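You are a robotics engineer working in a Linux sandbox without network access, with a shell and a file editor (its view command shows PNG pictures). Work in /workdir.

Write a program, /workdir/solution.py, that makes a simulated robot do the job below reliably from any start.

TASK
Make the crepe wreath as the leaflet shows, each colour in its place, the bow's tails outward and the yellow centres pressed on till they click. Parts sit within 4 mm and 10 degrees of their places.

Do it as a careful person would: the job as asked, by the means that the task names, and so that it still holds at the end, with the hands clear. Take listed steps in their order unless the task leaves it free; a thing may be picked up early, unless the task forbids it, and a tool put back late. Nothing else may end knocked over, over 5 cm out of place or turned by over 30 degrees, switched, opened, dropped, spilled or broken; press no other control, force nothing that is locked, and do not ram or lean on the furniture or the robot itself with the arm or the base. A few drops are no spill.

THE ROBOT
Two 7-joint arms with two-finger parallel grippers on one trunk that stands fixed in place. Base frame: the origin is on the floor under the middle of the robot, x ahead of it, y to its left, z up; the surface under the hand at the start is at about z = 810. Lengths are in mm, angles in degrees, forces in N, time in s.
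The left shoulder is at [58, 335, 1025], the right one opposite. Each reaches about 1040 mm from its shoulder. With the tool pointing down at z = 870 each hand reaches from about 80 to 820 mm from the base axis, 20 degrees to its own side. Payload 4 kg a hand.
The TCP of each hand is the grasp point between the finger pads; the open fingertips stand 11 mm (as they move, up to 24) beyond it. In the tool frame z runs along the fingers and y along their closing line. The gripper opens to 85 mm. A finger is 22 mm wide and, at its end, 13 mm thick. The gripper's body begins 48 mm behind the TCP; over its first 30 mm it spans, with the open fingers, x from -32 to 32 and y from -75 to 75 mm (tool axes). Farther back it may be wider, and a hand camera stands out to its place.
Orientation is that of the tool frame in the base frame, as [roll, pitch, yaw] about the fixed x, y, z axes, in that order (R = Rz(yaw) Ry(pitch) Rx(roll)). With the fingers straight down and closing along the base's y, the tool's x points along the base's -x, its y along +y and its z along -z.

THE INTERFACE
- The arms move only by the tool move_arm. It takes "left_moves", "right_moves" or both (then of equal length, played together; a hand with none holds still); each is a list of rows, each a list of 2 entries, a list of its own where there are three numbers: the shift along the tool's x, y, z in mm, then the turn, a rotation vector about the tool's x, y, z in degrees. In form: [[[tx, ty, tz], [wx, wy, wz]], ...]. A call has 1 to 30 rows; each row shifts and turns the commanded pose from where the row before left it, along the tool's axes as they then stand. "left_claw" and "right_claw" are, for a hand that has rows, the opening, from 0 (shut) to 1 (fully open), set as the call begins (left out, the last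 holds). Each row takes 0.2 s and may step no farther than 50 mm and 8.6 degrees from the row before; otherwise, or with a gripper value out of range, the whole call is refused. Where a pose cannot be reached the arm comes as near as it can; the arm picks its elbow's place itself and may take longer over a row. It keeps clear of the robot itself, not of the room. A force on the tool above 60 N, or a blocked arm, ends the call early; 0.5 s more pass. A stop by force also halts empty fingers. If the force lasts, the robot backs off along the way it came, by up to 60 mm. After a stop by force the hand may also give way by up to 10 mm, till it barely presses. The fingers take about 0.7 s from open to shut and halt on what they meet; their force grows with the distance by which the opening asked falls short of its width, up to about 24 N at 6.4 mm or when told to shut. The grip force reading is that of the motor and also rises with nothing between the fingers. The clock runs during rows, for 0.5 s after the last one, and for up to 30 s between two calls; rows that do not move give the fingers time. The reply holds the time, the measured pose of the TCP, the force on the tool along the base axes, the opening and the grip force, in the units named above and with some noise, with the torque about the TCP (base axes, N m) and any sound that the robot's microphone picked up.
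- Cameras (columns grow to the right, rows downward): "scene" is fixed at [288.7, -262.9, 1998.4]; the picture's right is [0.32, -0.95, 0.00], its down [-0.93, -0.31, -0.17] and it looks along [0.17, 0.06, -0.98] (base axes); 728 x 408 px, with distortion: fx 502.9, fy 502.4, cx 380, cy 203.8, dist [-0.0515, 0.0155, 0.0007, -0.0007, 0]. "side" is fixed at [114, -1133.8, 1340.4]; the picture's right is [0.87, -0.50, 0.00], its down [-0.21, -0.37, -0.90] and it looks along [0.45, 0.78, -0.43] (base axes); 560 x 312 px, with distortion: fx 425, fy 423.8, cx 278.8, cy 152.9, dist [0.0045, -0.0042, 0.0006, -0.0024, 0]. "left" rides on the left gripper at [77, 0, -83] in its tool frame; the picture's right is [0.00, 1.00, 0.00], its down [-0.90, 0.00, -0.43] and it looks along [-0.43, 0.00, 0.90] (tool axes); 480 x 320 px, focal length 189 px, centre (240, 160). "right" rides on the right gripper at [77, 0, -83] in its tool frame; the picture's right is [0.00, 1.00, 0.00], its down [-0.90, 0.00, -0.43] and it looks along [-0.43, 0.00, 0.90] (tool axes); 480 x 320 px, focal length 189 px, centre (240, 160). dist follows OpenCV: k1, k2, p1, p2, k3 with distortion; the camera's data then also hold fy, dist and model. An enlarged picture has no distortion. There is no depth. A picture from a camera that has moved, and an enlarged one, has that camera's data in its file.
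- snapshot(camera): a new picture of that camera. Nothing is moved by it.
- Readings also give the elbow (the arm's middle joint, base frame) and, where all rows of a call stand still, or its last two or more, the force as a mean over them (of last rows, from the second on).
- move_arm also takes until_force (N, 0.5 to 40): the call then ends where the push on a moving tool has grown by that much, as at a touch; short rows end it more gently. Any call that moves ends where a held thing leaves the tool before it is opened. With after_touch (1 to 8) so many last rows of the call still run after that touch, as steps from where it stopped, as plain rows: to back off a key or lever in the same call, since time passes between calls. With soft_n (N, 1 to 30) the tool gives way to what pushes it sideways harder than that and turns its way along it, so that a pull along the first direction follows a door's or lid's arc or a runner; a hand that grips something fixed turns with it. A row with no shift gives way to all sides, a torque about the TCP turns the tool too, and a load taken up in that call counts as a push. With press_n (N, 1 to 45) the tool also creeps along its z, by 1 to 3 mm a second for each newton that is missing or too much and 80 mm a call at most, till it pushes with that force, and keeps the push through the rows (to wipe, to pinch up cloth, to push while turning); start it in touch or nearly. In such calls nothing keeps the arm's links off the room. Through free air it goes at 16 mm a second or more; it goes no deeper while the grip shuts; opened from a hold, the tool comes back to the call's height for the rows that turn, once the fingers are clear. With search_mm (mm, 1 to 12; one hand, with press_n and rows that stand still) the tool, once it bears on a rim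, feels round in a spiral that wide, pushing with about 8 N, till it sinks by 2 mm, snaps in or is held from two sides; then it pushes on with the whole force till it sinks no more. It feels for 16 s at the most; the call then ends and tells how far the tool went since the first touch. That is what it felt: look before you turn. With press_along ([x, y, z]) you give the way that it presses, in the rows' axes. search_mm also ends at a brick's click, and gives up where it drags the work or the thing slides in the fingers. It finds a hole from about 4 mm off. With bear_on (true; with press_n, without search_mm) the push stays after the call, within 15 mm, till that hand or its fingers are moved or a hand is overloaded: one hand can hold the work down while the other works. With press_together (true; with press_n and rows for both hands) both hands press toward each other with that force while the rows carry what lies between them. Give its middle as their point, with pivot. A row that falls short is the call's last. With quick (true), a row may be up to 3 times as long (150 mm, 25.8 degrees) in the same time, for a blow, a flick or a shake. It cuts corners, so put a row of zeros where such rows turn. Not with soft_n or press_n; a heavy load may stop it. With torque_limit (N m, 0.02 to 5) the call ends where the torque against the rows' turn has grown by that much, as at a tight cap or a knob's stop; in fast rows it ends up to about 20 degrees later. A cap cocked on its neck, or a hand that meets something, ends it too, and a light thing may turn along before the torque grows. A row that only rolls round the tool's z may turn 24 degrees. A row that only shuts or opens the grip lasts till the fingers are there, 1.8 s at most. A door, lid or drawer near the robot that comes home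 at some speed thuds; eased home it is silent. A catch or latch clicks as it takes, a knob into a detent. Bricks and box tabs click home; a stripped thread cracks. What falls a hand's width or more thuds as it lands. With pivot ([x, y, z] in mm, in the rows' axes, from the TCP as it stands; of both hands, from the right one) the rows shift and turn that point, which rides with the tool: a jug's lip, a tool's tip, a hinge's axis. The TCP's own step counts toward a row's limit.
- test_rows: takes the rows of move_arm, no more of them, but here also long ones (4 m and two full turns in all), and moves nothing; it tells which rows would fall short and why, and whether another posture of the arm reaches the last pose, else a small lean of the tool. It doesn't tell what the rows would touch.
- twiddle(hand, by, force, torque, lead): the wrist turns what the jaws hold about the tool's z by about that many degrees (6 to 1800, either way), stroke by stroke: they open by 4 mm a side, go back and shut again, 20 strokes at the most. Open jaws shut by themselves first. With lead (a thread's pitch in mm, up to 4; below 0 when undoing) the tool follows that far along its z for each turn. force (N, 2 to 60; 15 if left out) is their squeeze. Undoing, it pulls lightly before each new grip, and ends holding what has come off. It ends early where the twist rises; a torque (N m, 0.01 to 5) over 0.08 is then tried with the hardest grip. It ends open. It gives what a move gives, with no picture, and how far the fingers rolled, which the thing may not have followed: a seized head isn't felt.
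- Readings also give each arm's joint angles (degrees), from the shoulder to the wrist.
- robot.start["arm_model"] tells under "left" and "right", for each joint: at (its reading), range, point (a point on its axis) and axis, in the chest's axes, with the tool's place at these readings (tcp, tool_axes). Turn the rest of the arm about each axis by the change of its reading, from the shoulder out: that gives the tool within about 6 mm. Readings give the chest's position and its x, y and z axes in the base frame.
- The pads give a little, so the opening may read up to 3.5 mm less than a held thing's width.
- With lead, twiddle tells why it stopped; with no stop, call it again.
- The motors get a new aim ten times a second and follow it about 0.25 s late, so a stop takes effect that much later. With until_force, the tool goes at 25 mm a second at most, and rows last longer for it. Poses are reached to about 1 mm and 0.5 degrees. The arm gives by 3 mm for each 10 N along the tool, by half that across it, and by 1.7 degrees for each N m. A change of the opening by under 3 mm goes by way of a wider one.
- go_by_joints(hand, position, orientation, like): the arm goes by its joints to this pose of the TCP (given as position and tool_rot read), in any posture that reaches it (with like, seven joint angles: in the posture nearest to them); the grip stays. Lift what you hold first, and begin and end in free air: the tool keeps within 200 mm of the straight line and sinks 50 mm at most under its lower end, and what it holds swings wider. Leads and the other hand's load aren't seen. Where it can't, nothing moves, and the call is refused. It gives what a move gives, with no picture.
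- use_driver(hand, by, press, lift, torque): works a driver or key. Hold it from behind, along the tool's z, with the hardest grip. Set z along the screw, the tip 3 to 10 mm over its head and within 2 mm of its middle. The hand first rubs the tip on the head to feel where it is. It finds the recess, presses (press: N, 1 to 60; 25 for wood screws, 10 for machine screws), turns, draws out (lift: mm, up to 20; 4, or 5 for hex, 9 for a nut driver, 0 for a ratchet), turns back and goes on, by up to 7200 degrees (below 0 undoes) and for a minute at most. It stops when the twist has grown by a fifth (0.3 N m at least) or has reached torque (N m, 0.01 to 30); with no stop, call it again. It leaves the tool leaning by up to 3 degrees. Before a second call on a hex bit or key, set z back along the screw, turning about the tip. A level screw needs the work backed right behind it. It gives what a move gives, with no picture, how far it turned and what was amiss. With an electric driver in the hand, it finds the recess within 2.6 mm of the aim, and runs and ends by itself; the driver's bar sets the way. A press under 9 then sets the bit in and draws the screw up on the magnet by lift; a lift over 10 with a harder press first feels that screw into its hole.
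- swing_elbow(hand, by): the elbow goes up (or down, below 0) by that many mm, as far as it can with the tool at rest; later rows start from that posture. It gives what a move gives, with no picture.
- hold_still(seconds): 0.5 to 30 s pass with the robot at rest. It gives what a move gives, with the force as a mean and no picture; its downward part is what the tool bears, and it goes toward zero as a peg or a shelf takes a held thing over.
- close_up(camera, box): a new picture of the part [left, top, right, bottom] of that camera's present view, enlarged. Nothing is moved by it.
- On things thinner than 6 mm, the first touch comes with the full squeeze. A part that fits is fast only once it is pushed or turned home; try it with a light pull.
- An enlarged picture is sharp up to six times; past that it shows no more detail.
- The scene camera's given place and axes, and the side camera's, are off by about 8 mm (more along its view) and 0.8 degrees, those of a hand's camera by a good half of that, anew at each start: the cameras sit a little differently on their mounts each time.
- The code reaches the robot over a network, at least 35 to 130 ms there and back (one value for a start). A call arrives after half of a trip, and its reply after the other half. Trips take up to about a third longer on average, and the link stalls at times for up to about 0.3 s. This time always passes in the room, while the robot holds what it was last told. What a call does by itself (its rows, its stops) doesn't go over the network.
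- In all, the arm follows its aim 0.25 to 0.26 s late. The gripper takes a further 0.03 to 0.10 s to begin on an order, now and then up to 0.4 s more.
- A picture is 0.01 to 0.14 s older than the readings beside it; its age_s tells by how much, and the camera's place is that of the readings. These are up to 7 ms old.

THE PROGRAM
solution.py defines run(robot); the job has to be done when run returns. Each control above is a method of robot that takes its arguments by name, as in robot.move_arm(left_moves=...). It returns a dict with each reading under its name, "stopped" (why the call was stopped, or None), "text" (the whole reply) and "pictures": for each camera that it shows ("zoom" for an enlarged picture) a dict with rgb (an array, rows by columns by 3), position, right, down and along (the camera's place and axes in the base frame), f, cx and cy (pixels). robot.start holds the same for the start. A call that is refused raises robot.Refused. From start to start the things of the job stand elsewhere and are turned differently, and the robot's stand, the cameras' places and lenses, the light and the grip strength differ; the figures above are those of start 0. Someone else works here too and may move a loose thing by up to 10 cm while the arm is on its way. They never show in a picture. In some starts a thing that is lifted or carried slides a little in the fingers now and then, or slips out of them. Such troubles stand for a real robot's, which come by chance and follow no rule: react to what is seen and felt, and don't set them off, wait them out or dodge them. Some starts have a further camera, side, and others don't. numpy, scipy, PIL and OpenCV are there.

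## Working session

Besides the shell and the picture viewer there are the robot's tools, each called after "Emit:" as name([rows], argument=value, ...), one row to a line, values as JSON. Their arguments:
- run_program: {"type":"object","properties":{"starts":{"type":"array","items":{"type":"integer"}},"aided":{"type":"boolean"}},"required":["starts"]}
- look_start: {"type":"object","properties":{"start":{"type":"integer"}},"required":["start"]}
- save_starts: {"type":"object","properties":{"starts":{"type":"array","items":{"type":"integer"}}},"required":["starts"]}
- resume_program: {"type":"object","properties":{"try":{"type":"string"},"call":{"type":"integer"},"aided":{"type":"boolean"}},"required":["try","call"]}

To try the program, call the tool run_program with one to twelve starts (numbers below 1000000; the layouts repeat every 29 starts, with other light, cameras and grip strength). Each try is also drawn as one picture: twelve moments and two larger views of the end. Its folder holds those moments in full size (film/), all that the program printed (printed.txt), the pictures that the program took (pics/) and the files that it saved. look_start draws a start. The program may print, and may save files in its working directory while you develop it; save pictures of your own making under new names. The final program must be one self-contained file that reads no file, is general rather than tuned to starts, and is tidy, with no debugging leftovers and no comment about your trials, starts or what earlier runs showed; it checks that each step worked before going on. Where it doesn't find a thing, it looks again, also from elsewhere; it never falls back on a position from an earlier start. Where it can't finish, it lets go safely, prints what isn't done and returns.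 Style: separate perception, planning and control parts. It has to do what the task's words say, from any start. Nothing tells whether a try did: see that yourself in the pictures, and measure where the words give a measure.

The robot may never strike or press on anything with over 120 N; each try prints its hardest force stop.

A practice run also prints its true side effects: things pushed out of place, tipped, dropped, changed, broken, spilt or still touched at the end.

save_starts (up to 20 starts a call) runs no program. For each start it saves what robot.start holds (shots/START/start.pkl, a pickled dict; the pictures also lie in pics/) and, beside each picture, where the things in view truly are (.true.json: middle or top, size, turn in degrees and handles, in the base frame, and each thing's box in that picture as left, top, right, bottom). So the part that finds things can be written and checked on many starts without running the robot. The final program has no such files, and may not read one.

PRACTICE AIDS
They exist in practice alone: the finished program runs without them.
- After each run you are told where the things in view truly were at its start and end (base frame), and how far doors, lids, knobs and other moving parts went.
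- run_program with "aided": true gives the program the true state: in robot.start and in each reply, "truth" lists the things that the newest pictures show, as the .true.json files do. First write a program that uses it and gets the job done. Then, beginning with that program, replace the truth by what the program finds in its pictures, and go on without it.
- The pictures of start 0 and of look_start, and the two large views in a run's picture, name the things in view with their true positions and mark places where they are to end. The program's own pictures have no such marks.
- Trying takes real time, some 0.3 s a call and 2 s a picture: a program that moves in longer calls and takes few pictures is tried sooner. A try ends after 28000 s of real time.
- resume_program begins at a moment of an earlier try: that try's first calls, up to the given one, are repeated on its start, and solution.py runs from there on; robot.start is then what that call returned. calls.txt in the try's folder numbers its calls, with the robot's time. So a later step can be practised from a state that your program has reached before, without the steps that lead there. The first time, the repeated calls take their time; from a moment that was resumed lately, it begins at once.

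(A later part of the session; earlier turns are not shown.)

Emit:
run_program(starts=[27,28,30,45,48,49,52,54,100,101,102,103], aided=false)

```text
start 27: the program ran to its end; ended at 559 s after 245 calls; force stops 0; side effects: none; picture: runs/014_start27/film.png
truly, at the start (base frame, mm): wreath ring middle [558.0, -250.0, 832.0], turned -90.0 degrees; leaf pair middle [344.0, -467.0, 814.0], turned -21.0 degrees; pink crepe bloom middle [372.0, -210.0, 816.0], turned -77.0 degrees; leaf pair middle [371.0, -613.0, 814.0], turned -64.0 degrees; white crepe bloom middle [444.0, 98.0, 816.0], turned -18.0 degrees; leaf pair middle [597.0, -471.0, 814.0], turned -87.0 degrees; orange crepe bloom middle [574.0, 17.0, 816.0], turned -158.0 degrees; leaf pair middle [422.0, -761.0, 814.0], turned 168.0 degrees; pink crepe bloom middle [701.0, 166.0, 816.0], turned -176.0 degrees; leaf pair middle [504.0, -605.0, 814.0], turned -31.0 degrees; white crepe bloom middle [420.0, -48.0, 816.0], turned -110.0 degrees; leaf pair middle [564.0, -733.0, 814.0], turned 93.0 degrees; orange crepe bloom middle [676.0, 272.0, 816.0], turned 114.0 degrees; crepe bow middle [760.0, -517.0, 820.0], turned -4.0 degrees; small flower centre middle [665.0, -43.0, 817.0], turned -119.0 degrees; small flower centre middle [573.0, 140.0, 817.0], turned 157.0 degrees
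truly, at the end (base frame, mm): wreath ring middle [558.0, -250.0, 832.0], turned -90.0 degrees; leaf pair middle [344.0, -467.0, 814.0], turned -21.0 degrees; pink crepe bloom middle [469.0, -500.0, 816.0], turned -124.0 degrees; leaf pair middle [371.0, -613.0, 814.0], turned -64.0 degrees; white crepe bloom middle [444.0, 98.0, 816.0], turned -18.0 degrees; leaf pair middle [597.0, -471.0, 814.0], turned -87.0 degrees; orange crepe bloom middle [574.0, 17.0, 816.0], turned -158.0 degrees; leaf pair middle [422.0, -761.0, 814.0], turned 168.0 degrees; pink crepe bloom middle [701.0, 166.0, 816.0], turned -176.0 degrees; leaf pair middle [504.0, -605.0, 814.0], turned -31.0 degrees; white crepe bloom middle [420.0, -48.0, 816.0], turned -110.0 degrees; leaf pair middle [564.0, -733.0, 814.0], turned 93.0 degrees; orange crepe bloom middle [676.0, 272.0, 816.0], turned 114.0 degrees; crepe bow middle [460.0, -277.0, 835.0], turned -178.0 degrees; small flower centre middle [665.0, -43.0, 817.0], turned -119.0 degrees; small flower centre middle [573.0, 140.0, 817.0], turned 157.0 degrees
Gave up: no bow is in sight. Not done: bow on peg 0, leaf pair on peg 1, leaf pair on peg 2, leaf pair on peg 3, leaf pair on peg 4, leaf pair on peg 5, leaf pair on peg 6, pink bloom on peg 1, white bloom on peg 2, orange bloom on peg 3, pink bloom on peg 4, white bloom on peg 5, orange bloom on peg 6, yellow centre on peg 1, yellow centre on peg 2, yellow centre on peg 3, yellow centre on peg 4, yellow centre on peg 5, yellow centre on peg 6
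dev: mounted 0 real 1423 cpu 416 127:the bow slipped; 174:no bow is in sight; 245:no bow is in sight; 316:no bow is in sight; 385:no bow is in sight; 453:no bow is in sight; 522:no bow is in sight

start 28: the program ran to its end; ended at 1438 s after 771 calls; force stops 0; side effects: wreath centre3 is still touched; picture: runs/014_start28/film.png
truly, at the start (base frame, mm): wreath ring middle [566.0, -214.0, 832.0], turned -102.0 degrees; leaf pair middle [308.0, -622.0, 814.0], turned -126.0 degrees; pink crepe bloom middle [567.0, -1.0, 816.0], turned -51.0 degrees; leaf pair middle [314.0, -296.0, 814.0], turned 5.0 degrees; white crepe bloom middle [338.0, 89.0, 816.0], turned -167.0 degrees; leaf pair middle [791.0, -504.0, 814.0], turned 81.0 degrees; orange crepe bloom middle [668.0, 304.0, 816.0], turned -87.0 degrees; leaf pair middle [463.0, -596.0, 814.0], turned 119.0 degrees; pink crepe bloom middle [536.0, 108.0, 816.0], turned 13.0 degrees; leaf pair middle [240.0, -413.0, 814.0], turned -11.0 degrees; white crepe bloom middle [692.0, 135.0, 816.0], turned 162.0 degrees; leaf pair middle [572.0, -575.0, 814.0], turned 111.0 degrees; orange crepe bloom middle [329.0, -171.0, 816.0], turned 141.0 degrees; crepe bow middle [587.0, -450.0, 820.0], turned 167.0 degrees; small flower centre middle [573.0, 256.0, 817.0], turned 173.0 degrees; small flower centre middle [329.0, -61.0, 817.0], turned -25.0 degrees
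truly, at the end (base frame, mm): wreath ring middle [522.0, -245.0, 832.0], turned -84.0 degrees; leaf pair middle [555.0, -339.0, 828.0], turned -71.0 degrees; pink crepe bloom middle [469.0, -329.0, 839.0], turned -38.0 degrees; leaf pair middle [533.0, -145.0, 828.0], turned 84.0 degrees; white crepe bloom middle [555.0, -339.0, 839.0], turned 143.0 degrees; leaf pair middle [607.0, -192.0, 828.0], turned -148.0 degrees; orange crepe bloom middle [452.0, -173.0, 839.0], turned -85.0 degrees; leaf pair middle [469.0, -329.0, 828.0], turned -122.0 degrees; pink crepe bloom middle [607.0, -192.0, 839.0], turned 6.0 degrees; leaf pair middle [451.0, -173.0, 828.0], turned -45.0 degrees; white crepe bloom middle [533.0, -146.0, 839.0], turned 137.0 degrees; leaf pair middle [617.0, -278.0, 828.0], turned 160.0 degrees; orange crepe bloom middle [616.0, -278.0, 839.0], turned 139.0 degrees; crepe bow middle [403.0, -257.0, 834.0], turned -174.0 degrees; small flower centre middle [573.0, 256.0, 817.0], turned 173.0 degrees; small flower centre middle [555.0, -339.0, 853.0], turned -52.0 degrees
Gave up: the spot was not free. Not done: yellow centre on peg 5, yellow centre on peg 6
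dev: mounted 17 real 2175 cpu 409 165:the right arm fell short; 170:the right arm fell short; 175:the right arm fell short; 561:sight_load; 679:the orange bloom slipped; 915:the yellow centre slipped; 968:insert; 971:sight_load; 971:sight_peg; 1017:insert; 1041:insert; 1041:the yellow centre did not go on; 1066:sight_load; 1083:insert; 1085:sight_load; 1085:sight_peg; 1103:sight_load; 1132:insert; 1161:insert; 1161:the yellow centre did not go on; 1287:sight_load; 1308:insert; 1309:sight_load; 1331:insert; 1332:sight_load; 1336:

start 30: the program ran to its end; ended at 791 s after 480 calls; force stops 0; side effects: none; picture: runs/014_start30/film.png
truly, at the start (base frame, mm): wreath ring middle [575.0, -302.0, 832.0], turned -93.0 degrees; leaf pair middle [391.0, -447.0, 814.0], turned -115.0 degrees; pink crepe bloom middle [400.0, -94.0, 816.0], turned -71.0 degrees; leaf pair middle [492.0, -540.0, 814.0], turned -89.0 degrees; white crepe bloom middle [528.0, 80.0, 816.0], turned 85.0 degrees; leaf pair middle [572.0, -501.0, 814.0], turned -116.0 degrees; orange crepe bloom middle [638.0, 24.0, 816.0], turned 81.0 degrees; leaf pair middle [253.0, -571.0, 814.0], turned -64.0 degrees; pink crepe bloom middle [700.0, 168.0, 816.0], turned -151.0 degrees; leaf pair middle [393.0, -774.0, 814.0], turned -170.0 degrees; white crepe bloom middle [625.0, -88.0, 816.0], turned 27.0 degrees; leaf pair middle [596.0, -846.0, 814.0], turned -168.0 degrees; orange crepe bloom middle [540.0, 207.0, 816.0], turned 179.0 degrees; crepe bow middle [687.0, -575.0, 820.0], turned 23.0 degrees; small flower centre middle [508.0, -49.0, 817.0], turned -97.0 degrees; small flower centre middle [603.0, 143.0, 817.0], turned -21.0 degrees
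truly, at the end (base frame, mm): wreath ring middle [578.0, -303.0, 832.0], turned -93.0 degrees; leaf pair middle [670.0, -264.0, 828.0], turned -156.0 degrees; pink crepe bloom middle [512.0, -378.0, 839.0], turned -92.0 degrees; leaf pair middle [605.0, -207.0, 828.0], turned -106.0 degrees; white crepe bloom middle [595.0, -402.0, 839.0], turned 42.0 degrees; leaf pair middle [596.0, -401.0, 828.0], turned -80.0 degrees; orange crepe bloom middle [666.0, -351.0, 839.0], turned 42.0 degrees; leaf pair middle [666.0, -351.0, 828.0], turned -28.0 degrees; pink crepe bloom middle [670.0, -264.0, 839.0], turned 177.0 degrees; leaf pair middle [512.0, -378.0, 828.0], turned -130.0 degrees; white crepe bloom middle [605.0, -207.0, 839.0], turned -4.0 degrees; leaf pair middle [519.0, -223.0, 828.0], turned -54.0 degrees; orange crepe bloom middle [519.0, -223.0, 839.0], turned 133.0 degrees; crepe bow middle [458.0, -298.0, 834.0], turned 178.0 degrees; small flower centre middle [512.0, -378.0, 853.0], turned -137.0 degrees; small flower centre middle [605.0, -207.0, 853.0], turned -53.0 degrees
dev: mounted 19 real 1173 cpu 136

start 45: the program ran to its end; ended at 936 s after 562 calls; force stops 0; side effects: none; picture: runs/014_start45/film.png
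truly, at the start (base frame, mm): wreath ring middle [623.0, -231.0, 832.0], turned 9.0 degrees; leaf pair middle [307.0, -548.0, 814.0], turned -172.0 degrees; pink crepe bloom middle [694.0, 225.0, 816.0], turned 90.0 degrees; leaf pair middle [906.0, -553.0, 814.0], turned -64.0 degrees; white crepe bloom middle [454.0, 223.0, 816.0], turned -159.0 degrees; leaf pair middle [538.0, -470.0, 814.0], turned -74.0 degrees; orange crepe bloom middle [582.0, 123.0, 816.0], turned -3.0 degrees; leaf pair middle [411.0, -405.0, 814.0], turned -104.0 degrees; pink crepe bloom middle [560.0, 284.0, 816.0], turned 4.0 degrees; leaf pair middle [482.0, -633.0, 814.0], turned 97.0 degrees; white crepe bloom middle [554.0, 25.0, 816.0], turned -157.0 degrees; leaf pair middle [634.0, -522.0, 814.0], turned -94.0 degrees; orange crepe bloom middle [386.0, -238.0, 816.0], turned -151.0 degrees; crepe bow middle [778.0, -546.0, 820.0], turned 71.0 degrees; small flower centre middle [394.0, -134.0, 817.0], turned -126.0 degrees; small flower centre middle [689.0, -64.0, 817.0], turned 49.0 degrees
truly, at the end (base frame, mm): wreath ring middle [625.0, -231.0, 832.0], turned 9.0 degrees; leaf pair middle [718.0, -193.0, 828.0], turned -158.0 degrees; pink crepe bloom middle [568.0, -149.0, 839.0], turned 54.0 degrees; leaf pair middle [558.0, -305.0, 828.0], turned -131.0 degrees; white crepe bloom middle [525.0, -225.0, 839.0], turned 144.0 degrees; leaf pair middle [526.0, -225.0, 828.0], turned -4.0 degrees; orange crepe bloom middle [558.0, -305.0, 839.0], turned -35.0 degrees; leaf pair middle [653.0, -136.0, 828.0], turned -106.0 degrees; pink crepe bloom middle [712.0, -281.0, 839.0], turned -35.0 degrees; leaf pair middle [712.0, -280.0, 828.0], turned 151.0 degrees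; white crepe bloom middle [718.0, -194.0, 839.0], turned -172.0 degrees; leaf pair middle [567.0, -150.0, 828.0], turned -56.0 degrees; orange crepe bloom middle [653.0, -136.0, 839.0], turned -170.0 degrees; crepe bow middle [644.0, -349.0, 834.0], turned -81.0 degrees; small flower centre middle [712.0, -280.0, 853.0], turned -152.0 degrees; small flower centre middle [558.0, -305.0, 853.0], turned 22.0 degrees
dev: mounted 19 real 1271 cpu 141

start 48: the program ran to its end; ended at 858 s after 513 calls; force stops 0; side effects: none; picture: runs/014_start48/film.png
truly, at the start (base frame, mm): wreath ring middle [580.0, -136.0, 832.0], turned -94.0 degrees; leaf pair middle [378.0, -174.0, 814.0], turned -66.0 degrees; pink crepe bloom middle [562.0, 74.0, 816.0], turned -86.0 degrees; leaf pair middle [548.0, -341.0, 814.0], turned -126.0 degrees; white crepe bloom middle [465.0, 71.0, 816.0], turned 108.0 degrees; leaf pair middle [604.0, -462.0, 814.0], turned 135.0 degrees; orange crepe bloom middle [760.0, 148.0, 816.0], turned 9.0 degrees; leaf pair middle [484.0, -495.0, 814.0], turned -38.0 degrees; pink crepe bloom middle [473.0, 219.0, 816.0], turned 168.0 degrees; leaf pair middle [281.0, -464.0, 814.0], turned 155.0 degrees; white crepe bloom middle [646.0, 194.0, 816.0], turned -113.0 degrees; leaf pair middle [552.0, -623.0, 814.0], turned 27.0 degrees; orange crepe bloom middle [363.0, -56.0, 816.0], turned -104.0 degrees; crepe bow middle [729.0, -583.0, 820.0], turned -99.0 degrees; small flower centre middle [330.0, 192.0, 817.0], turned 48.0 degrees; small flower centre middle [535.0, 296.0, 817.0], turned -92.0 degrees
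truly, at the end (base frame, mm): wreath ring middle [583.0, -137.0, 832.0], turned -94.0 degrees; leaf pair middle [599.0, -236.0, 828.0], turned -82.0 degrees; pink crepe bloom middle [515.0, -210.0, 839.0], turned -93.0 degrees; leaf pair middle [612.0, -41.0, 828.0], turned -107.0 degrees; white crepe bloom middle [599.0, -236.0, 839.0], turned 85.0 degrees; leaf pair middle [670.0, -186.0, 828.0], turned 151.0 degrees; orange crepe bloom middle [526.0, -55.0, 839.0], turned -4.0 degrees; leaf pair middle [515.0, -210.0, 828.0], turned 48.0 degrees; pink crepe bloom middle [676.0, -99.0, 839.0], turned 131.0 degrees; leaf pair middle [526.0, -55.0, 828.0], turned 124.0 degrees; white crepe bloom middle [611.0, -41.0, 839.0], turned -139.0 degrees; leaf pair middle [676.0, -99.0, 828.0], turned 23.0 degrees; orange crepe bloom middle [670.0, -186.0, 839.0], turned -139.0 degrees; crepe bow middle [463.0, -129.0, 834.0], turned 176.0 degrees; small flower centre middle [599.0, -235.0, 853.0], turned -2.0 degrees; small flower centre middle [612.0, -41.0, 853.0], turned -124.0 degrees
dev: mounted 19 real 1288 cpu 176 126:the fingers missed the leaf pair; 137:the leaf pair is not where it was; 161:sight_load; 797:the yellow centre slipped

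start 49: the program ran to its end; ended at 1306 s after 535 calls; force stops 0; side effects: none; picture: runs/014_start49/film.png
truly, at the start (base frame, mm): wreath ring middle [658.0, -200.0, 832.0], turned -90.0 degrees; leaf pair middle [530.0, -368.0, 814.0], turned 178.0 degrees; pink crepe bloom middle [773.0, -19.0, 816.0], turned -11.0 degrees; leaf pair middle [444.0, -206.0, 814.0], turned -179.0 degrees; white crepe bloom middle [643.0, 235.0, 816.0], turned -60.0 degrees; leaf pair middle [665.0, -401.0, 814.0], turned 112.0 degrees; orange crepe bloom middle [887.0, 134.0, 816.0], turned 9.0 degrees; leaf pair middle [600.0, -683.0, 814.0], turned -92.0 degrees; pink crepe bloom middle [663.0, 111.0, 816.0], turned 75.0 degrees; leaf pair middle [794.0, -670.0, 814.0], turned -163.0 degrees; white crepe bloom middle [476.0, -49.0, 816.0], turned -76.0 degrees; leaf pair middle [479.0, -664.0, 814.0], turned 149.0 degrees; orange crepe bloom middle [630.0, -23.0, 816.0], turned 10.0 degrees; crepe bow middle [455.0, -517.0, 820.0], turned -93.0 degrees; small flower centre middle [410.0, 103.0, 817.0], turned -19.0 degrees; small flower centre middle [376.0, 35.0, 817.0], turned 30.0 degrees
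truly, at the end (base frame, mm): wreath ring middle [659.0, -200.0, 832.0], turned -90.0 degrees; leaf pair middle [750.0, -243.0, 828.0], turned 154.0 degrees; pink crepe bloom middle [749.0, -156.0, 839.0], turned 0.0 degrees; leaf pair middle [749.0, -156.0, 828.0], turned -154.0 degrees; white crepe bloom middle [681.0, -103.0, 839.0], turned -100.0 degrees; leaf pair middle [682.0, -298.0, 828.0], turned 102.0 degrees; orange crepe bloom middle [887.0, 134.0, 816.0], turned 9.0 degrees; leaf pair middle [681.0, -102.0, 828.0], turned -103.0 degrees; pink crepe bloom middle [597.0, -278.0, 839.0], turned 45.0 degrees; leaf pair middle [596.0, -122.0, 828.0], turned -51.0 degrees; white crepe bloom middle [682.0, -298.0, 839.0], turned -91.0 degrees; leaf pair middle [598.0, -278.0, 828.0], turned -129.0 degrees; orange crepe bloom middle [750.0, -243.0, 839.0], turned 1.0 degrees; crepe bow middle [539.0, -201.0, 834.0], turned -180.0 degrees; small flower centre middle [410.0, 103.0, 817.0], turned -19.0 degrees; small flower centre middle [376.0, 35.0, 817.0], turned 30.0 degrees
Gave up: no white bloom is in sight. Not done: white bloom on peg 5, orange bloom on peg 6, yellow centre on peg 1, yellow centre on peg 2, yellow centre on peg 3, yellow centre on peg 4, yellow centre on peg 5, yellow centre on peg 6
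dev: mounted 11 real 2121 cpu 756 141:the leaf pair slipped; 290:sight_load; 443:the fingers missed the white bloom; 454:the white bloom is not where it was; 519:sight_load; 632:inspect; 634:inspect; 650:inspect; 665:the white bloom does not sit right; 740:no white bloom is in sight; 845:no white bloom is in sight; 1001:the white bloom is not where it was; 1066:no white bloom is in sight; 1165:no white bloom is in sight; 1265:no white bloom is in sight

start 52: the program ran to its end; ended at 619 s after 356 calls; force stops 0; side effects: none; picture: runs/014_start52/film.png
truly, at the start (base frame, mm): wreath ring middle [608.0, -200.0, 832.0], turned -90.0 degrees; leaf pair middle [607.0, -748.0, 814.0], turned 167.0 degrees; pink crepe bloom middle [603.0, 61.0, 816.0], turned -99.0 degrees; leaf pair middle [406.0, -163.0, 814.0], turned 94.0 degrees; white crepe bloom middle [494.0, 130.0, 816.0], turned 174.0 degrees; leaf pair middle [640.0, -461.0, 814.0], turned 117.0 degrees; orange crepe bloom middle [821.0, 125.0, 816.0], turned 106.0 degrees; leaf pair middle [334.0, -231.0, 814.0], turned 81.0 degrees; pink crepe bloom middle [769.0, 308.0, 816.0], turned -60.0 degrees; leaf pair middle [414.0, -616.0, 814.0], turned 109.0 degrees; white crepe bloom middle [711.0, -10.0, 816.0], turned 71.0 degrees; leaf pair middle [635.0, -647.0, 814.0], turned -150.0 degrees; orange crepe bloom middle [499.0, 29.0, 816.0], turned -67.0 degrees; crepe bow middle [870.0, -627.0, 820.0], turned 68.0 degrees; small flower centre middle [727.0, 99.0, 817.0], turned -124.0 degrees; small flower centre middle [463.0, 208.0, 817.0], turned -153.0 degrees
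truly, at the end (base frame, mm): wreath ring middle [615.0, -200.0, 832.0], turned -90.0 degrees; leaf pair middle [607.0, -748.0, 814.0], turned 167.0 degrees; pink crepe bloom middle [603.0, 61.0, 816.0], turned -99.0 degrees; leaf pair middle [406.0, -163.0, 814.0], turned 94.0 degrees; white crepe bloom middle [494.0, 130.0, 816.0], turned 174.0 degrees; leaf pair middle [640.0, -461.0, 814.0], turned 117.0 degrees; orange crepe bloom middle [821.0, 125.0, 816.0], turned 106.0 degrees; leaf pair middle [334.0, -231.0, 814.0], turned 81.0 degrees; pink crepe bloom middle [769.0, 308.0, 816.0], turned -60.0 degrees; leaf pair middle [414.0, -616.0, 814.0], turned 109.0 degrees; white crepe bloom middle [711.0, -10.0, 816.0], turned 71.0 degrees; leaf pair middle [635.0, -647.0, 814.0], turned -150.0 degrees; orange crepe bloom middle [499.0, 29.0, 816.0], turned -67.0 degrees; crepe bow middle [495.0, -200.0, 834.0], turned -180.0 degrees; small flower centre middle [727.0, 99.0, 817.0], turned -124.0 degrees; small flower centre middle [463.0, 208.0, 817.0], turned -153.0 degrees
Gave up: no bow is in sight. Not done: bow on peg 0, leaf pair on peg 1, leaf pair on peg 2, leaf pair on peg 3, leaf pair on peg 4, leaf pair on peg 5, leaf pair on peg 6, pink bloom on peg 1, white bloom on peg 2, orange bloom on peg 3, pink bloom on peg 4, white bloom on peg 5, orange bloom on peg 6, yellow centre on peg 1, yellow centre on peg 2, yellow centre on peg 3, yellow centre on peg 4, yellow centre on peg 5, yellow centre on peg 6
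dev: mounted 0 real 1507 cpu 441 105:the bow slipped; 163:no bow is in sight; 238:no bow is in sight; 311:no bow is in sight; 412:no bow is in sight; 497:no bow is in sight; 581:no bow is in sight

start 54: the program ran to its end; ended at 843 s after 509 calls; force stops 0; side effects: none; picture: runs/014_start54/film.png
truly, at the start (base frame, mm): wreath ring middle [580.0, -151.0, 832.0], turned -87.0 degrees; leaf pair middle [403.0, -609.0, 814.0], turned -159.0 degrees; pink crepe bloom middle [363.0, 14.0, 816.0], turned -64.0 degrees; leaf pair middle [311.0, -489.0, 814.0], turned 39.0 degrees; white crepe bloom middle [351.0, 207.0, 816.0], turned -56.0 degrees; leaf pair middle [740.0, -588.0, 814.0], turned 2.0 degrees; orange crepe bloom middle [526.0, 282.0, 816.0], turned 137.0 degrees; leaf pair middle [835.0, -478.0, 814.0], turned 6.0 degrees; pink crepe bloom middle [564.0, 159.0, 816.0], turned -55.0 degrees; leaf pair middle [666.0, -421.0, 814.0], turned -178.0 degrees; white crepe bloom middle [787.0, 155.0, 816.0], turned 11.0 degrees; leaf pair middle [357.0, -238.0, 814.0], turned -95.0 degrees; orange crepe bloom middle [526.0, 46.0, 816.0], turned -130.0 degrees; crepe bow middle [548.0, -442.0, 820.0], turned 9.0 degrees; small flower centre middle [675.0, 147.0, 817.0], turned 153.0 degrees; small flower centre middle [650.0, 65.0, 817.0], turned 15.0 degrees
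truly, at the end (base frame, mm): wreath ring middle [583.0, -154.0, 832.0], turned -87.0 degrees; leaf pair middle [675.0, -193.0, 828.0], turned 157.0 degrees; pink crepe bloom middle [524.0, -235.0, 839.0], turned -88.0 degrees; leaf pair middle [671.0, -107.0, 828.0], turned 28.0 degrees; white crepe bloom middle [610.0, -250.0, 839.0], turned -88.0 degrees; leaf pair middle [601.0, -56.0, 828.0], turned 77.0 degrees; orange crepe bloom middle [517.0, -79.0, 839.0], turned 93.0 degrees; leaf pair middle [516.0, -79.0, 828.0], turned -49.0 degrees; pink crepe bloom middle [671.0, -107.0, 839.0], turned -88.0 degrees; leaf pair middle [524.0, -235.0, 828.0], turned -126.0 degrees; white crepe bloom middle [601.0, -56.0, 839.0], turned 3.0 degrees; leaf pair middle [609.0, -250.0, 828.0], turned -74.0 degrees; orange crepe bloom middle [675.0, -193.0, 839.0], turned -178.0 degrees; crepe bow middle [463.0, -159.0, 834.0], turned -178.0 degrees; small flower centre middle [600.0, -56.0, 853.0], turned 130.0 degrees; small flower centre middle [517.0, -79.0, 853.0], turned -5.0 degrees
dev: mounted 19 real 1261 cpu 148 359:the fingers missed the pink bloom; 370:the pink bloom is not where it was

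start 100: the program ran to its end; ended at 853 s after 543 calls; force stops 0; side effects: none; picture: runs/014_start100/film.png
truly, at the start (base frame, mm): wreath ring middle [597.0, -246.0, 832.0], turned -88.0 degrees; leaf pair middle [539.0, -570.0, 814.0], turned 94.0 degrees; pink crepe bloom middle [553.0, -51.0, 816.0], turned 103.0 degrees; leaf pair middle [670.0, -537.0, 814.0], turned -141.0 degrees; white crepe bloom middle [638.0, 266.0, 816.0], turned 51.0 degrees; leaf pair middle [713.0, -686.0, 814.0], turned -62.0 degrees; orange crepe bloom middle [364.0, -44.0, 816.0], turned 135.0 degrees; leaf pair middle [400.0, -536.0, 814.0], turned 169.0 degrees; pink crepe bloom middle [658.0, 97.0, 816.0], turned 80.0 degrees; leaf pair middle [304.0, -646.0, 814.0], turned 85.0 degrees; white crepe bloom middle [661.0, -17.0, 816.0], turned -20.0 degrees; leaf pair middle [537.0, -693.0, 814.0], turned -133.0 degrees; orange crepe bloom middle [423.0, -146.0, 816.0], turned 89.0 degrees; crepe bow middle [801.0, -527.0, 820.0], turned 99.0 degrees; small flower centre middle [460.0, -68.0, 817.0], turned -89.0 degrees; small flower centre middle [497.0, 35.0, 817.0], turned -64.0 degrees
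truly, at the end (base frame, mm): wreath ring middle [598.0, -246.0, 832.0], turned -88.0 degrees; leaf pair middle [623.0, -342.0, 828.0], turned 104.0 degrees; pink crepe bloom middle [538.0, -326.0, 839.0], turned 91.0 degrees; leaf pair middle [687.0, -200.0, 828.0], turned -152.0 degrees; white crepe bloom middle [617.0, -148.0, 839.0], turned 3.0 degrees; leaf pair middle [534.0, -170.0, 828.0], turned -51.0 degrees; orange crepe bloom middle [534.0, -169.0, 839.0], turned 90.0 degrees; leaf pair middle [538.0, -326.0, 828.0], turned -127.0 degrees; pink crepe bloom middle [687.0, -200.0, 839.0], turned 46.0 degrees; leaf pair middle [690.0, -287.0, 828.0], turned 156.0 degrees; white crepe bloom middle [624.0, -343.0, 839.0], turned -43.0 degrees; leaf pair middle [617.0, -148.0, 828.0], turned -100.0 degrees; orange crepe bloom middle [690.0, -287.0, 839.0], turned 93.0 degrees; crepe bow middle [478.0, -249.0, 834.0], turned -178.0 degrees; small flower centre middle [690.0, -287.0, 853.0], turned -97.0 degrees; small flower centre middle [687.0, -200.0, 853.0], turned -95.0 degrees
dev: mounted 19 real 1242 cpu 142

start 101: the program ran to its end; ended at 1039 s after 621 calls; force stops 0; side effects: none; picture: runs/014_start101/film.png
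truly, at the start (base frame, mm): wreath ring middle [660.0, -179.0, 832.0], turned 0.0 degrees; leaf pair middle [478.0, -442.0, 814.0], turned 66.0 degrees; pink crepe bloom middle [608.0, 290.0, 816.0], turned 65.0 degrees; leaf pair middle [572.0, -403.0, 814.0], turned -107.0 degrees; white crepe bloom middle [541.0, 164.0, 816.0], turned -12.0 degrees; leaf pair middle [668.0, -417.0, 814.0], turned 75.0 degrees; orange crepe bloom middle [743.0, 106.0, 816.0], turned 23.0 degrees; leaf pair middle [584.0, -563.0, 814.0], turned 17.0 degrees; pink crepe bloom middle [464.0, -135.0, 816.0], turned -5.0 degrees; leaf pair middle [479.0, -643.0, 814.0], turned 3.0 degrees; white crepe bloom middle [688.0, 1.0, 816.0], turned -173.0 degrees; leaf pair middle [947.0, -421.0, 814.0], turned 71.0 degrees; orange crepe bloom middle [561.0, 50.0, 816.0], turned -111.0 degrees; crepe bow middle [756.0, -365.0, 820.0], turned 177.0 degrees; small flower centre middle [720.0, 215.0, 817.0], turned 40.0 degrees; small flower centre middle [612.0, 203.0, 817.0], turned -74.0 degrees
truly, at the end (base frame, mm): wreath ring middle [662.0, -178.0, 832.0], turned 0.0 degrees; leaf pair middle [705.0, -88.0, 828.0], turned 65.0 degrees; pink crepe bloom middle [618.0, -88.0, 839.0], turned 45.0 degrees; leaf pair middle [564.0, -156.0, 828.0], turned -13.0 degrees; white crepe bloom middle [564.0, -156.0, 839.0], turned -45.0 degrees; leaf pair middle [618.0, -88.0, 828.0], turned 116.0 degrees; orange crepe bloom middle [584.0, -241.0, 839.0], turned 0.0 degrees; leaf pair middle [760.0, -155.0, 828.0], turned 14.0 degrees; pink crepe bloom middle [741.0, -240.0, 839.0], turned 0.0 degrees; leaf pair middle [741.0, -240.0, 828.0], turned -38.0 degrees; white crepe bloom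 middle [760.0, -155.0, 839.0], turned -179.0 degrees; leaf pair middle [584.0, -241.0, 828.0], turned 39.0 degrees; orange crepe bloom middle [706.0, -88.0, 839.0], turned -134.0 degrees; crepe bow middle [662.0, -298.0, 834.0], turned -90.0 degrees; small flower centre middle [565.0, -156.0, 853.0], turned 12.0 degrees; small flower centre middle [618.0, -88.0, 853.0], turned -93.0 degrees
dev: mounted 19 real 1406 cpu 183 93:the fingers missed the bow; 102:the bow is not where it was; 245:sight_load; 288:sight_load; 354:the leaf pair slipped; 380:sight_load; 537:sight_load; 537:the peg is out of reach with this grip; 780:the yellow centre slipped

start 102: the program ran to its end; ended at 900 s after 565 calls; force stops 0; side effects: none; picture: runs/014_start102/film.png
truly, at the start (base frame, mm): wreath ring middle [673.0, -292.0, 832.0], turned -88.0 degrees; leaf pair middle [742.0, -520.0, 814.0], turned 109.0 degrees; pink crepe bloom middle [655.0, -26.0, 816.0], turned -88.0 degrees; leaf pair middle [605.0, -514.0, 814.0], turned -101.0 degrees; white crepe bloom middle [599.0, 173.0, 816.0], turned 3.0 degrees; leaf pair middle [492.0, -285.0, 814.0], turned -66.0 degrees; orange crepe bloom middle [724.0, 228.0, 816.0], turned 144.0 degrees; leaf pair middle [396.0, -343.0, 814.0], turned -83.0 degrees; pink crepe bloom middle [429.0, 172.0, 816.0], turned -13.0 degrees; leaf pair middle [752.0, -639.0, 814.0], turned 22.0 degrees; white crepe bloom middle [766.0, 5.0, 816.0], turned -53.0 degrees; leaf pair middle [914.0, -758.0, 814.0], turned -178.0 degrees; orange crepe bloom middle [511.0, -6.0, 816.0], turned -125.0 degrees; crepe bow middle [902.0, -530.0, 820.0], turned -15.0 degrees; small flower centre middle [422.0, -107.0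, 817.0], turned -50.0 degrees; small flower centre middle [619.0, 57.0, 817.0], turned 54.0 degrees
truly, at the end (base frame, mm): wreath ring middle [675.0, -292.0, 832.0], turned -88.0 degrees; leaf pair middle [767.0, -332.0, 828.0], turned 156.0 degrees; pink crepe bloom middle [616.0, -372.0, 839.0], turned -133.0 degrees; leaf pair middle [764.0, -246.0, 828.0], turned -153.0 degrees; white crepe bloom middle [700.0, -389.0, 839.0], turned -44.0 degrees; leaf pair middle [701.0, -388.0, 828.0], turned -76.0 degrees; orange crepe bloom middle [610.0, -216.0, 839.0], turned 91.0 degrees; leaf pair middle [616.0, -372.0, 828.0], turned -126.0 degrees; pink crepe bloom middle [764.0, -246.0, 839.0], turned -43.0 degrees; leaf pair middle [694.0, -194.0, 828.0], turned 79.0 degrees; white crepe bloom middle [694.0, -194.0, 839.0], turned -88.0 degrees; leaf pair middle [610.0, -216.0, 828.0], turned 130.0 degrees; orange crepe bloom middle [767.0, -332.0, 839.0], turned -178.0 degrees; crepe bow middle [555.0, -296.0, 834.0], turned -178.0 degrees; small flower centre middle [616.0, -372.0, 853.0], turned -85.0 degrees; small flower centre middle [764.0, -245.0, 853.0], turned 37.0 degrees
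dev: mounted 19 real 1286 cpu 149 144:sight_load; 248:sight_load

start 103: the program ran to its end; ended at 899 s after 551 calls; force stops 0; side effects: none; picture: runs/014_start103/film.png
truly, at the start (base frame, mm): wreath ring middle [623.0, -231.0, 832.0], turned 9.0 degrees; leaf pair middle [307.0, -548.0, 814.0], turned -172.0 degrees; pink crepe bloom middle [694.0, 225.0, 816.0], turned 90.0 degrees; leaf pair middle [906.0, -553.0, 814.0], turned -64.0 degrees; white crepe bloom middle [454.0, 223.0, 816.0], turned -159.0 degrees; leaf pair middle [538.0, -470.0, 814.0], turned -74.0 degrees; orange crepe bloom middle [582.0, 123.0, 816.0], turned -3.0 degrees; leaf pair middle [411.0, -405.0, 814.0], turned -104.0 degrees; pink crepe bloom middle [560.0, 284.0, 816.0], turned 4.0 degrees; leaf pair middle [482.0, -633.0, 814.0], turned 97.0 degrees; white crepe bloom middle [554.0, 25.0, 816.0], turned -157.0 degrees; leaf pair middle [634.0, -522.0, 814.0], turned -94.0 degrees; orange crepe bloom middle [386.0, -238.0, 816.0], turned -151.0 degrees; crepe bow middle [778.0, -546.0, 820.0], turned 71.0 degrees; small flower centre middle [394.0, -134.0, 817.0], turned -126.0 degrees; small flower centre middle [689.0, -64.0, 817.0], turned 49.0 degrees
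truly, at the end (base frame, mm): wreath ring middle [627.0, -228.0, 832.0], turned 9.0 degrees; leaf pair middle [720.0, -190.0, 828.0], turned -158.0 degrees; pink crepe bloom middle [570.0, -146.0, 839.0], turned 55.0 degrees; leaf pair middle [560.0, -302.0, 828.0], turned 50.0 degrees; white crepe bloom middle [528.0, -222.0, 839.0], turned 143.0 degrees; leaf pair middle [528.0, -222.0, 828.0], turned -4.0 degrees; orange crepe bloom middle [560.0, -302.0, 839.0], turned -30.0 degrees; leaf pair middle [656.0, -132.0, 828.0], turned -107.0 degrees; pink crepe bloom middle [714.0, -278.0, 839.0], turned -34.0 degrees; leaf pair middle [715.0, -277.0, 828.0], turned 151.0 degrees; white crepe bloom middle [720.0, -190.0, 839.0], turned -171.0 degrees; leaf pair middle [570.0, -146.0, 828.0], turned -55.0 degrees; orange crepe bloom middle [656.0, -133.0, 839.0], turned -171.0 degrees; crepe bow middle [646.0, -346.0, 834.0], turned -81.0 degrees; small flower centre middle [714.0, -277.0, 853.0], turned -154.0 degrees; small flower centre middle [560.0, -302.0, 853.0], turned 22.0 degrees
dev: mounted 19 real 1345 cpu 159 437:the fingers missed the white bloom; 447:the white bloom is not where it was; 600:sight_load; 640:insert; 768:insert
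```

```bash
cd /workdir; grep -v '      #' runs/014_start27/log.txt | sed -n 1,60p | cut -c1-220; echo; grep -n '#' runs/014_start27/log.txt | sed -n 12,30p | cut -c1-240
```

```text
0 > advance (bow 0) 
0 > survey () 
12    mount [ 3.9 -3.   0.9] 0.97
31    mount [-0.1  5.5 -0.8] 0.97
43    v001 find_leaflet (0.77 [ 696. -216.  810.] y-2.0)
43    v002 spot_wreath (0.93 [ 555.6 -249.2  810. ] y0.0)
43 > find_wreath (right) 
50    v003 spot_wreath (0.90 [ 557.7 -252.6  810. ] y0.0)
50    v004 fit_wreath ([ 557.5 -250.2  810. ] y25.9 0.89)
50 > find_key (right) 
50    v005 key_likeness -0.41
50    v006 key_likeness -0.44
50    v007 key_likeness -0.62
50    v008 key_likeness 0.31
50    v009 key_likeness -0.28
50    v010 key_likeness -0.50
50    v011 key_likeness -0.44
50 < find_key True
50    v012 find_parts (lea[ 505 -602]:0.95 lea[ 595 -470]:0.94 lea[ 370 -610]:0.89 whi[420 -47]:0.88 yel[ 460 -422]:0.84 yel[550 -92]:0.81 yel[ 600 -620]:0.79 yel[ 670 -590]:0.77 yel[665 -42]:0.74 ora[572  14]:0.70)
50    v013 find_parts (lea[ 502 -600]:0.96 lea[ 563 -732]:0.96 yel[572 139]:0.95 lea[ 595 -468]:0.95 yel[ 600 -620]:0.95 lea[ 420 -757]:0.94 yel[548 -91]:0.94 yel[ 670 -590]:0.93 lea[ 370 -609]:0.93 yel[665 -43]:0.92 whi
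50 > pick ((pin[ 371 -209]:0.88) None) 
50    plan c1.4 right pin[ 371 -209]:0.88 g15 [ 371.6 -209.6  840.5   15.     0. ] right
86 > examine (right pin[ 371 -209]:0.88) 
86    v014 find_parts (whi[419 -46]:0.85 pin[ 372 -209]:0.83 yel[ 459 -416]:0.72)
86    v015 fit_lying ([ 372. -210.  810.] y12.6 0.98)
86 < examine pin[ 372 -210]:1.00
86    plan c1.4 right pin[ 372 -210]:1.00 g15 [ 372.  -210.   840.5   27.6    0. ] right
89 > take (right pin[ 372 -210]:1.00  [ 372.  -210.   840.5   27.6    0. ]) 
94    v016 fit_lying ([ 371.6 -209.7  810. ] y12.4 0.76)
96 < pick (right right)
96 > set_down (right right) 
106 > advance (bow 0) 
106 > pick ((bow[ 740 -517]:0.88) 0) 
106    plan c3.1 right bow[ 740 -517]:0.88 g270 [ 740.5 -517.8  840.2  270.    16. ] None
109 > examine (right bow[ 740 -517]:0.88) 
109    v017 find_parts (bow[ 741 -518]:0.89 yel[ 671 -590]:0.76)
109    v018 fit_lying ([ 740.4 -515.6  810. ] y-4.4 0.93)
109 < examine bow[ 740 -515]:1.00
109    plan c4.2 right bow[ 740 -515]:1.00 g270 [ 740.4 -515.7  840.2  265.6   16. ] None
111 > take (right bow[ 740 -515]:1.00  [ 740.4 -515.7  840.2  265.6   16. ]) 
116    v019 fit_lying ([ 740.5 -515.7  810. ] y-4.4 0.89)
118 < pick (right None)
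118 > mount (right 0) 
118 > sight_peg (right 0) 
125 > sight_load (right ) 
125    v020 fit_held ([-7.8 -0.  29.7] r[-118.7  119.   -16.6] 0.89)
125 < sight_load True
125    v021 fit_peg ([ 557.7 -250.4  810. ] y179.9 0.87 0.78)
125 < sight_peg True
125 > insert (right 0) {'search': None}
127 SETBACK insert the bow slipped
127 > recover () 
129 > search_near (right [ 457.3 -252.8  810. ] bow) 
132    v022 find_parts (lea[ 595 -468]:0.94 whi[420 -48]:0.89 whi[440  96]:0.89 lea[ 343 -465]:0.89 pin[ 468 -498]:0.89 yel[548 -93]:0.87 lea[ 498 -595]:0.87 yel[ 460 -420]:0.86)
138    v023 find_parts (lea[ 503 -603]:0.96 lea[ 596 -470]:0.96 lea[ 421 -758]:0.94 lea[ 563 -730]:0.94 lea[ 371 -610]:0.93 yel[ 461 -420]:0.91 pin[ 468 -498]:0.89 whi[418 -48]:0.88 lea[ 343 -465]:0.85 yel[548 -90]:0.84 
138 > advance (bow 0) 
138 > survey () 
168    v024 find_leaflet (0.83 [ 696. -219.  810.] y-2.0)
168    v025 spot_wreath (0.84 [ 555.3 -247.9  810. ] y0.0)
168 > find_wreath (right) 

16:42       #21 move r 13 {'right_claw': 1.0} [ 456.5 -542.4 1192.9  -15.1   31.8] F [0.0, -0.5, 0.1] w 85.2 j [-33  -3   1  91 -11  62  23] 
17:43       #22 move r 3  [ 456.6 -542.2 1193.1  -15.1   31.9] F [-0.9, -0.4, 0.0] w 85.2 j [-33  -3   1  91 -11  62  23] 
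21:50       #24 move r 9  [ 459.1 -344.1 1025.8    0.    20. ] F [-0.6, -0.6, 0.7] w 85.2 j [-18   1 -15 112  -1  45   3] 
37:86       #34 move r 8 {'right_claw': 1.0} [ 374.1 -208.6  908.8   14.9    0.2] F [0.3, -0.3, -0.1] w 85.2 j [ -1  16 -28 117  10  47 -17] 
43:89       #36 move r 4 {'right_claw': 0.31} [ 373.  -209.3  904.2   27.7   -0.1] F [-0.3, 0.8, -0.4] w 26.7 j [ -3  17 -30 117  12  47  -6] 
45:92       #37 move r 16 {'until_force': 3.5, 'right_claw': 0.31} [ 371.5 -209.7  840.6   27.7   -0.1] F [-0.2, 0.4, 1.6] w 26.7 j [  1  25 -25 123  18  35 -12] 
46:94       #38 move r 4 {'right_claw': 0.0} [ 371.4 -209.8  840.7   27.7   -0.1] F [-0.1, 0.9, -0.2] w 15.4 j [  1  25 -25 123  18  35 -12] 
48:96       #40 move r 4  [ 372.3 -210.4  905.7   27.7   -0.1] F [0.2, 0.2, 0.1] w 15.4 j [ -3  17 -30 118  11  47  -5] 
51:99       #41 move r 10  [ 469.7 -498.5  903.4  -14.7    0. ] F [0.6, 0.1, 0.4] w 15.4 j [-31  27 -12  99   7  53   0] 
52:103       #42 move r 16 {'until_force': 3.5} [ 468.8 -499.9  840.2  -14.6    0. ] F [0.5, 1.0, 0.8] w 15.4 j [-31  33 -12 103  10  43  -1] stopped in row 16 (right hand): the force on the tool changed by as much as was asked; the command
53:104       #43 move r 3 {'right_claw': 0.31} [ 469.  -500.   840.7  -14.6    0. ] F [0.5, -0.6, 2.6] w 26.4 j [-31  33 -12 103  10  43  -1] 
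54:106       #44 move r 4  [ 469.9 -501.   897.2  -14.6    0. ] F [-0.4, -0.1, -0.1] w 26.4 j [-32  28 -13  99   8  52   0] 
58:109       #45 move r 12 {'right_claw': 1.0} [ 739.4 -517.2  910.9  269.8   15.8] F [-1.1, 0.9, -0.2] w 85.4 j [ -5  62  14  30   3  85 -78] 
64:111       #47 move r 3 {'right_claw': 0.39} [ 740.5 -515.9  903.6  265.4   15.9] F [0.7, 0.1, -0.1] w 33.2 j [ -5  65  14  25   2  88 -82] 
66:115       #48 move r 16 {'until_force': 3.5, 'right_claw': 0.39} [ 740.5 -515.1  840.8  265.4   15.8] F [-0.1, 0.0, -0.3] w 33.2 j [ -4  66  14  34   2  78 -84] 
67:116       #49 move r 4 {'right_claw': 0.0} [ 740.5 -515.1  840.7  265.4   15.8] F [-0.1, -0.8, 0.4] w 22.0 j [ -4  66  14  34   2  78 -84] 
69:118       #51 move r 4  [ 740.8 -515.6  905.5  265.4   15.8] F [-0.4, -0.1, 0.2] w 22.0 j [ -5  64  15  26   2  87 -82] 
73:125       #52 move r 26  [ 500.6 -300.7  903.9   90.    15.8] F [0.6, -0.2, -1.2] w 22.0 j [-40  39 -53  99  18  54  74] 
80:127       #54 move r 4  [ 457.1 -252.7  906.7   90.    15.8] F [-0.3, -1.1, -0.2] w 0.1 j [-38  34 -55 107  15  49  69] 
```

```bash
cd /workdir; awk '$1>=60 && $1<=125' runs/014_start52/log.txt | cut -c1-260; echo; awk '$1>=150 && $1<=185' runs/014_start28/log.txt | cut -c1-260
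```

```text
84       #31 move r 15 {'right_claw': 1.0} [ 853.5 -644.2  911.6  -15.2   32. ] F [-0.5, -0.4, 0.2] w 85.1 j [-26  64 -11  31   7  52   5] 
84 > examine (right bow[ 861 -644]:0.85) 
84    v014 find_parts (bow[ 865 -645]:0.84)
84    v015 fit_lying ([ 861.9 -644.9  810. ] y67.6 0.99)
84 < examine bow[ 861 -644]:1.00
84    plan c4.6 right bow[ 861 -644]:1.00 g270 [ 856.5 -642.7  840.3  337.6   32. ] None
86       #33 move r 3 {'right_claw': 0.39} [ 857.3 -643.   906.3  -22.5   32. ] F [0.5, 0.6, -0.5] w 33.2 j [-23  65  -7  31   8  51  -4] 
86 > take (right bow[ 861 -644]:1.00  [ 856.5 -642.7  840.3  337.6   32. ]) 
90       #34 move r 16 {'until_force': 3.5, 'right_claw': 0.39} [ 854.9 -642.3  837.9  -22.5   32. ] F [-0.1, -0.1, 0.0] w 33.2 j [-23  67  -6  38   9  42  -5] 
92       #35 move r 4 {'right_claw': 0.0} [ 855.  -642.3  837.9  -22.5   32. ] F [-0.3, 0.3, -0.5] w 22.1 j [-23  67  -6  38   9  42  -5] 
92    v016 fit_lying ([ 862.2 -645.3  810. ] y67.7 0.95)
93       #37 move r 4  [ 856.  -640.9  901.1  -22.5   32. ] F [-0.9, 0.6, 0.1] w 22.1 j [-22  64  -6  33   8  50  -4] 
93 < pick (right None)
93 > mount (right 0) 
93 > sight_peg (right 0) 
99       #38 move r 17  [ 550.9 -260.1  902.1   90.    32.1] F [0.8, -0.7, -0.3] w 22.1 j [-42  51 -57  89  10  55  82] 
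99 > sight_load (right ) 
99    v017 fit_held ([-8.2  0.  27.8] r[-109.   109.3  -31.2] 0.99)
99 < sight_load True
99    v018 fit_peg ([ 607.7 -200.6  810. ] y179.8 0.95 0.93)
99 < sight_peg True
99 > insert (right 0) {'search': None}
101       #40 move r 4  [ 507.6 -207.   900.4   89.6   31.8] F [-0.7, 0.2, 0.7] w 22.1 j [-40  46 -58 100   9  46  77] 
101 > sight_load (right ) 
101    v019 fit_held ([-8.2  0.  27.8] r[-109.   109.3  -31.2] 0.97)
101 < sight_load True
104       #42 move r 10 {'until_force': 3.5} [ 507.7 -206.6  871.1   89.6   31.8] F [-0.2, 0.0, 0.4] w 0.3 j [-39  49 -56 102  10  42  77] stopped in row 10 (right hand): the force on the tool changed by as much as was asked; the commanded pose now 
105       #43 move r 3  [ 506.8 -206.9  901.1   89.6   31.8] F [-0.3, -0.4, -0.9] w 0.3 j [-40  46 -58 100   9  46  77] 
105 SETBACK insert the bow slipped
105 > recover () 
106       #44 move l 2  [ 289.3  498.9 1142.6   15.1   -0. ] F [0.1, 1.1, -0.2] w 85.2 j [-16  -4  17  93   1  91  19] 
107       #45 move r 2  [ 506.7 -206.9  901.    89.6   31.8] F [0.5, 0.5, -0.4] w 0.3 j [-40  46 -58 100   9  46  77] 
107 > search_near (right [ 506.7 -206.9  810. ] bow) 
109       #46 move r 10  [ 364.1 -168.  1067.1   30.1   20.4] F [-1.3, 0.0, -0.1] w 0.3 j [-44 -16 -52 113 -23  59  30] 
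109    v020 find_parts (whi[494 131]:0.93 lea[ 639 -458]:0.93 yel[411  -1]:0.91 lea[ 406 -163]:0.83 yel[ 421 -376]:0.80 yel[461 206]:0.78 yel[ 729 -396]:0.73 ora[496  26]:0.69)
114       #48 move r 7  [ 393.5 -324.1 1105.6    0.    20.1] F [0.4, -1.0, 0.2] w 0.3 j [-58 -16 -41 108 -17  65  20] 
114    v021 find_parts (lea[ 638 -460]:0.95 lea[ 631 -645]:0.94 lea[ 406 -163]:0.93 lea[ 413 -613]:0.92 lea[ 333 -228]:0.89 pin[601  59]:0.88 yel[413  -3]:0.83 lea[ 603 -738]:0.80 yel[ 421 -378]:0.75 lea[ 373 -198]:0.68 ora[498  26]:0.66)
114 > advance (bow 0) 
114 > survey () 
120       #50 move r 8  [ 290.9 -502.3 1136.7  -14.9   -0. ] F [-0.4, 0.5, 0.1] w 0.3 j [-65  -3 -25  92  -1  90  24] 
122       #51 move r 3  [ 291.  -502.2 1136.7  -14.9   -0. ] F [0.3, -0.1, 0.2] w 0.3 j [-65  -3 -25  92  -1  90  24] 
125       #52 move l 14 {'left_claw': 1.0} [ 402.7   99.1 1187.     0.    34.9] F [-0.1, -0.1, -0.6] w 85.2 j [ -2  -5 -49  93  23  66 -53] 

150       #77 move r 3  [ 488.4 -276.9  882.2   38.8    0.3] F [-0.6, -0.2, 0.0] w 19.7 j [-131  -49 -103  102  -51   71   81] 
154       #78 move r 14 {'press_n': 8.0} [ 489.  -277.3  848.5   38.7    0.3] F [-3.1, 1.2, 9.0] w 19.7 j [-133  -52 -106  104  -54   68   83] 
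155       #79 move r 2  [ 488.9 -277.4  848.5   38.7    0.3] F [-0.7, 0.7, 2.6] w 19.7 j [-133  -52 -106  104  -54   68   83] 
155 < insert True
156       #80 move r 3 {'right_claw': 0.37} [ 488.8 -277.4  847.5   38.7    0.3] F [0.4, 0.6, 0.7] w 31.4 j [-133  -52 -106  104  -54   68   83] 
158       #81 move r 4  [ 488.9 -276.7  923.5   38.7    0.3] F [0.2, -0.6, 1.0] w 31.4 j [-130  -46 -100   98  -47   76   78] 
158 > confirm (right leaf pair 1) 
159       #82 move r 3 {'right_claw': 1.0} [ 488.9 -276.6  923.5   38.7    0.3] F [0.4, 0.2, 0.4] w 85.3 j [-130  -46 -100   98  -47   76   78] 
159 > inspect (right leaf pair 1) 
159    v028 fit_peg ([ 566.4 -214.1  810. ] y167.6 0.79 0.85)
159    v029 fit_lying ([ 488.8 -277.1  824. ] y-141.2 0.83)
159 < inspect True
159 > advance (leaf pair 2) 
159 > pick ((lea[ 314 -293]:0.90 lea[ 239 -410]:0.90 lea[ 571 -575]:0.88 lea[ 789 -500]:0.82 lea[ 311 -622]:0.78) 2) 
159    plan c0.3 right lea[ 311 -622]:0.78 g255 [ 311.  -622.7  836.7  315.     0. ] None
163       #84 move r 13 {'right_claw': 1.0} [ 326.4 -594.   908.5  -38.2    0.1] F [0.5, -0.4, 0.7] w 85.3 j [-175  -50  -88  110  -52   78   64] 
164       #85 move r 3  [ 326.4 -593.5  908.7  -38.1    0.1] F [-0.7, 0.0, 0.0] w 85.3 j [-175  -50  -88  110  -52   78   64] 
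165       #86 move r 3  [ 326.4 -593.5  908.6  -38.1    0.1] F [-0.1, -0.1, -0.2] w 85.3 j [-175  -50  -88  110  -52   78   64] 
165 SETBACK pick the right arm fell short
165 > recover () 
166       #87 move l 2  [ 290.9  499.8 1139.4   14.9   -0. ] F [0.6, -0.2, 0.0] w 84.9 j [-22  -4  12  93   1  90  20] 
167       #88 move r 2  [ 326.4 -593.5  908.6  -38.1    0.1] F [0.3, -0.9, -0.7] w 85.3 j [-175  -50  -88  110  -52   78   64] 
167 > advance (leaf pair 2) 
167 > pick ((lea[ 314 -293]:0.90 lea[ 239 -410]:0.90 lea[ 571 -575]:0.88 lea[ 789 -500]:0.82 lea[ 311 -622]:0.78) 2) 
167    plan c0.3 right lea[ 311 -622]:0.78 g255 [ 311.  -622.7  836.7  315.     0. ] None
169       #89 move r 3 {'right_claw': 1.0} [ 327.2 -594.7  908.7  -38.     0.1] F [-0.6, -0.3, -0.1] w 85.3 j [-175  -50  -88  110  -52   78   63] 
170       #90 move r 3  [ 327.2 -594.6  908.7  -38.1    0.1] F [-1.2, -0.4, 0.1] w 85.3 j [-175  -50  -88  110  -52   78   63] 
170 SETBACK pick the right arm fell short
170 > recover () 
171       #91 move l 2  [ 290.9  499.8 1139.4   14.9   -0. ] F [-0.4, 0.0, 1.0] w 84.9 j [-22  -4  12  93   1  90  20] 
172       #92 move r 2  [ 327.2 -594.6  908.7  -38.1    0.1] F [0.2, -1.2, 0.1] w 85.3 j [-175  -50  -88  110  -52   78   63] 
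172 > advance (leaf pair 2) 
172 > pick ((lea[ 314 -293]:0.90 lea[ 239 -410]:0.90 lea[ 571 -575]:0.88 lea[ 789 -500]:0.82 lea[ 311 -622]:0.78) 2) 
172    plan c0.3 right lea[ 311 -622]:0.78 g255 [ 311.  -622.7  836.7  315.     0. ] None
174       #93 move r 3 {'right_claw': 1.0} [ 327.4 -595.8  908.8  -38.1    0.1] F [0.3, 0.0, 0.8] w 85.3 j [-175  -50  -88  110  -52   78   63] 
175       #94 move r 3  [ 327.4 -595.8  908.8  -38.1    0.1] F [-0.3, 0.5, -0.7] w 85.3 j [-175  -50  -88  110  -52   78   63] 
175 SETBACK pick the right arm fell short
175 > recover () 
176       #95 move l 2  [ 290.9  499.8 1139.4   14.9   -0. ] F [0.8, -0.6, -0.8] w 84.9 j [-22  -4  12  93   1  90  20] 
177       #96 move r 2  [ 327.4 -595.8  908.8  -38.1    0.1] F [-0.6, 0.0, 0.8] w 85.3 j [-175  -50  -88  110  -52   78   63] 
177 > advance (leaf pair 2) 
177 > survey () 
179       #97 move r 9  [ 289.1 -499.9 1142.1  -15.     0.1] F [-0.1, 1.2, -0.2] w 85.3 j [-145  -31  -60   91  -27  103   66] 
183       #98 move l 14 {'left_claw': 1.0} [ 401.4   98.2 1192.3    0.4   35.3] F [-0.2, -0.4, 0.0] w 84.9 j [-10  -6 -56  92  21  67 -52] 
185       #100 move l 5 {'left_claw': 1.0} [ 430.3   99.8 1191.    -0.1   56. ] F [0.3, -1.2, -0.2] w 84.9 j [-18 -17 -60 109  34  41 -65] 
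```

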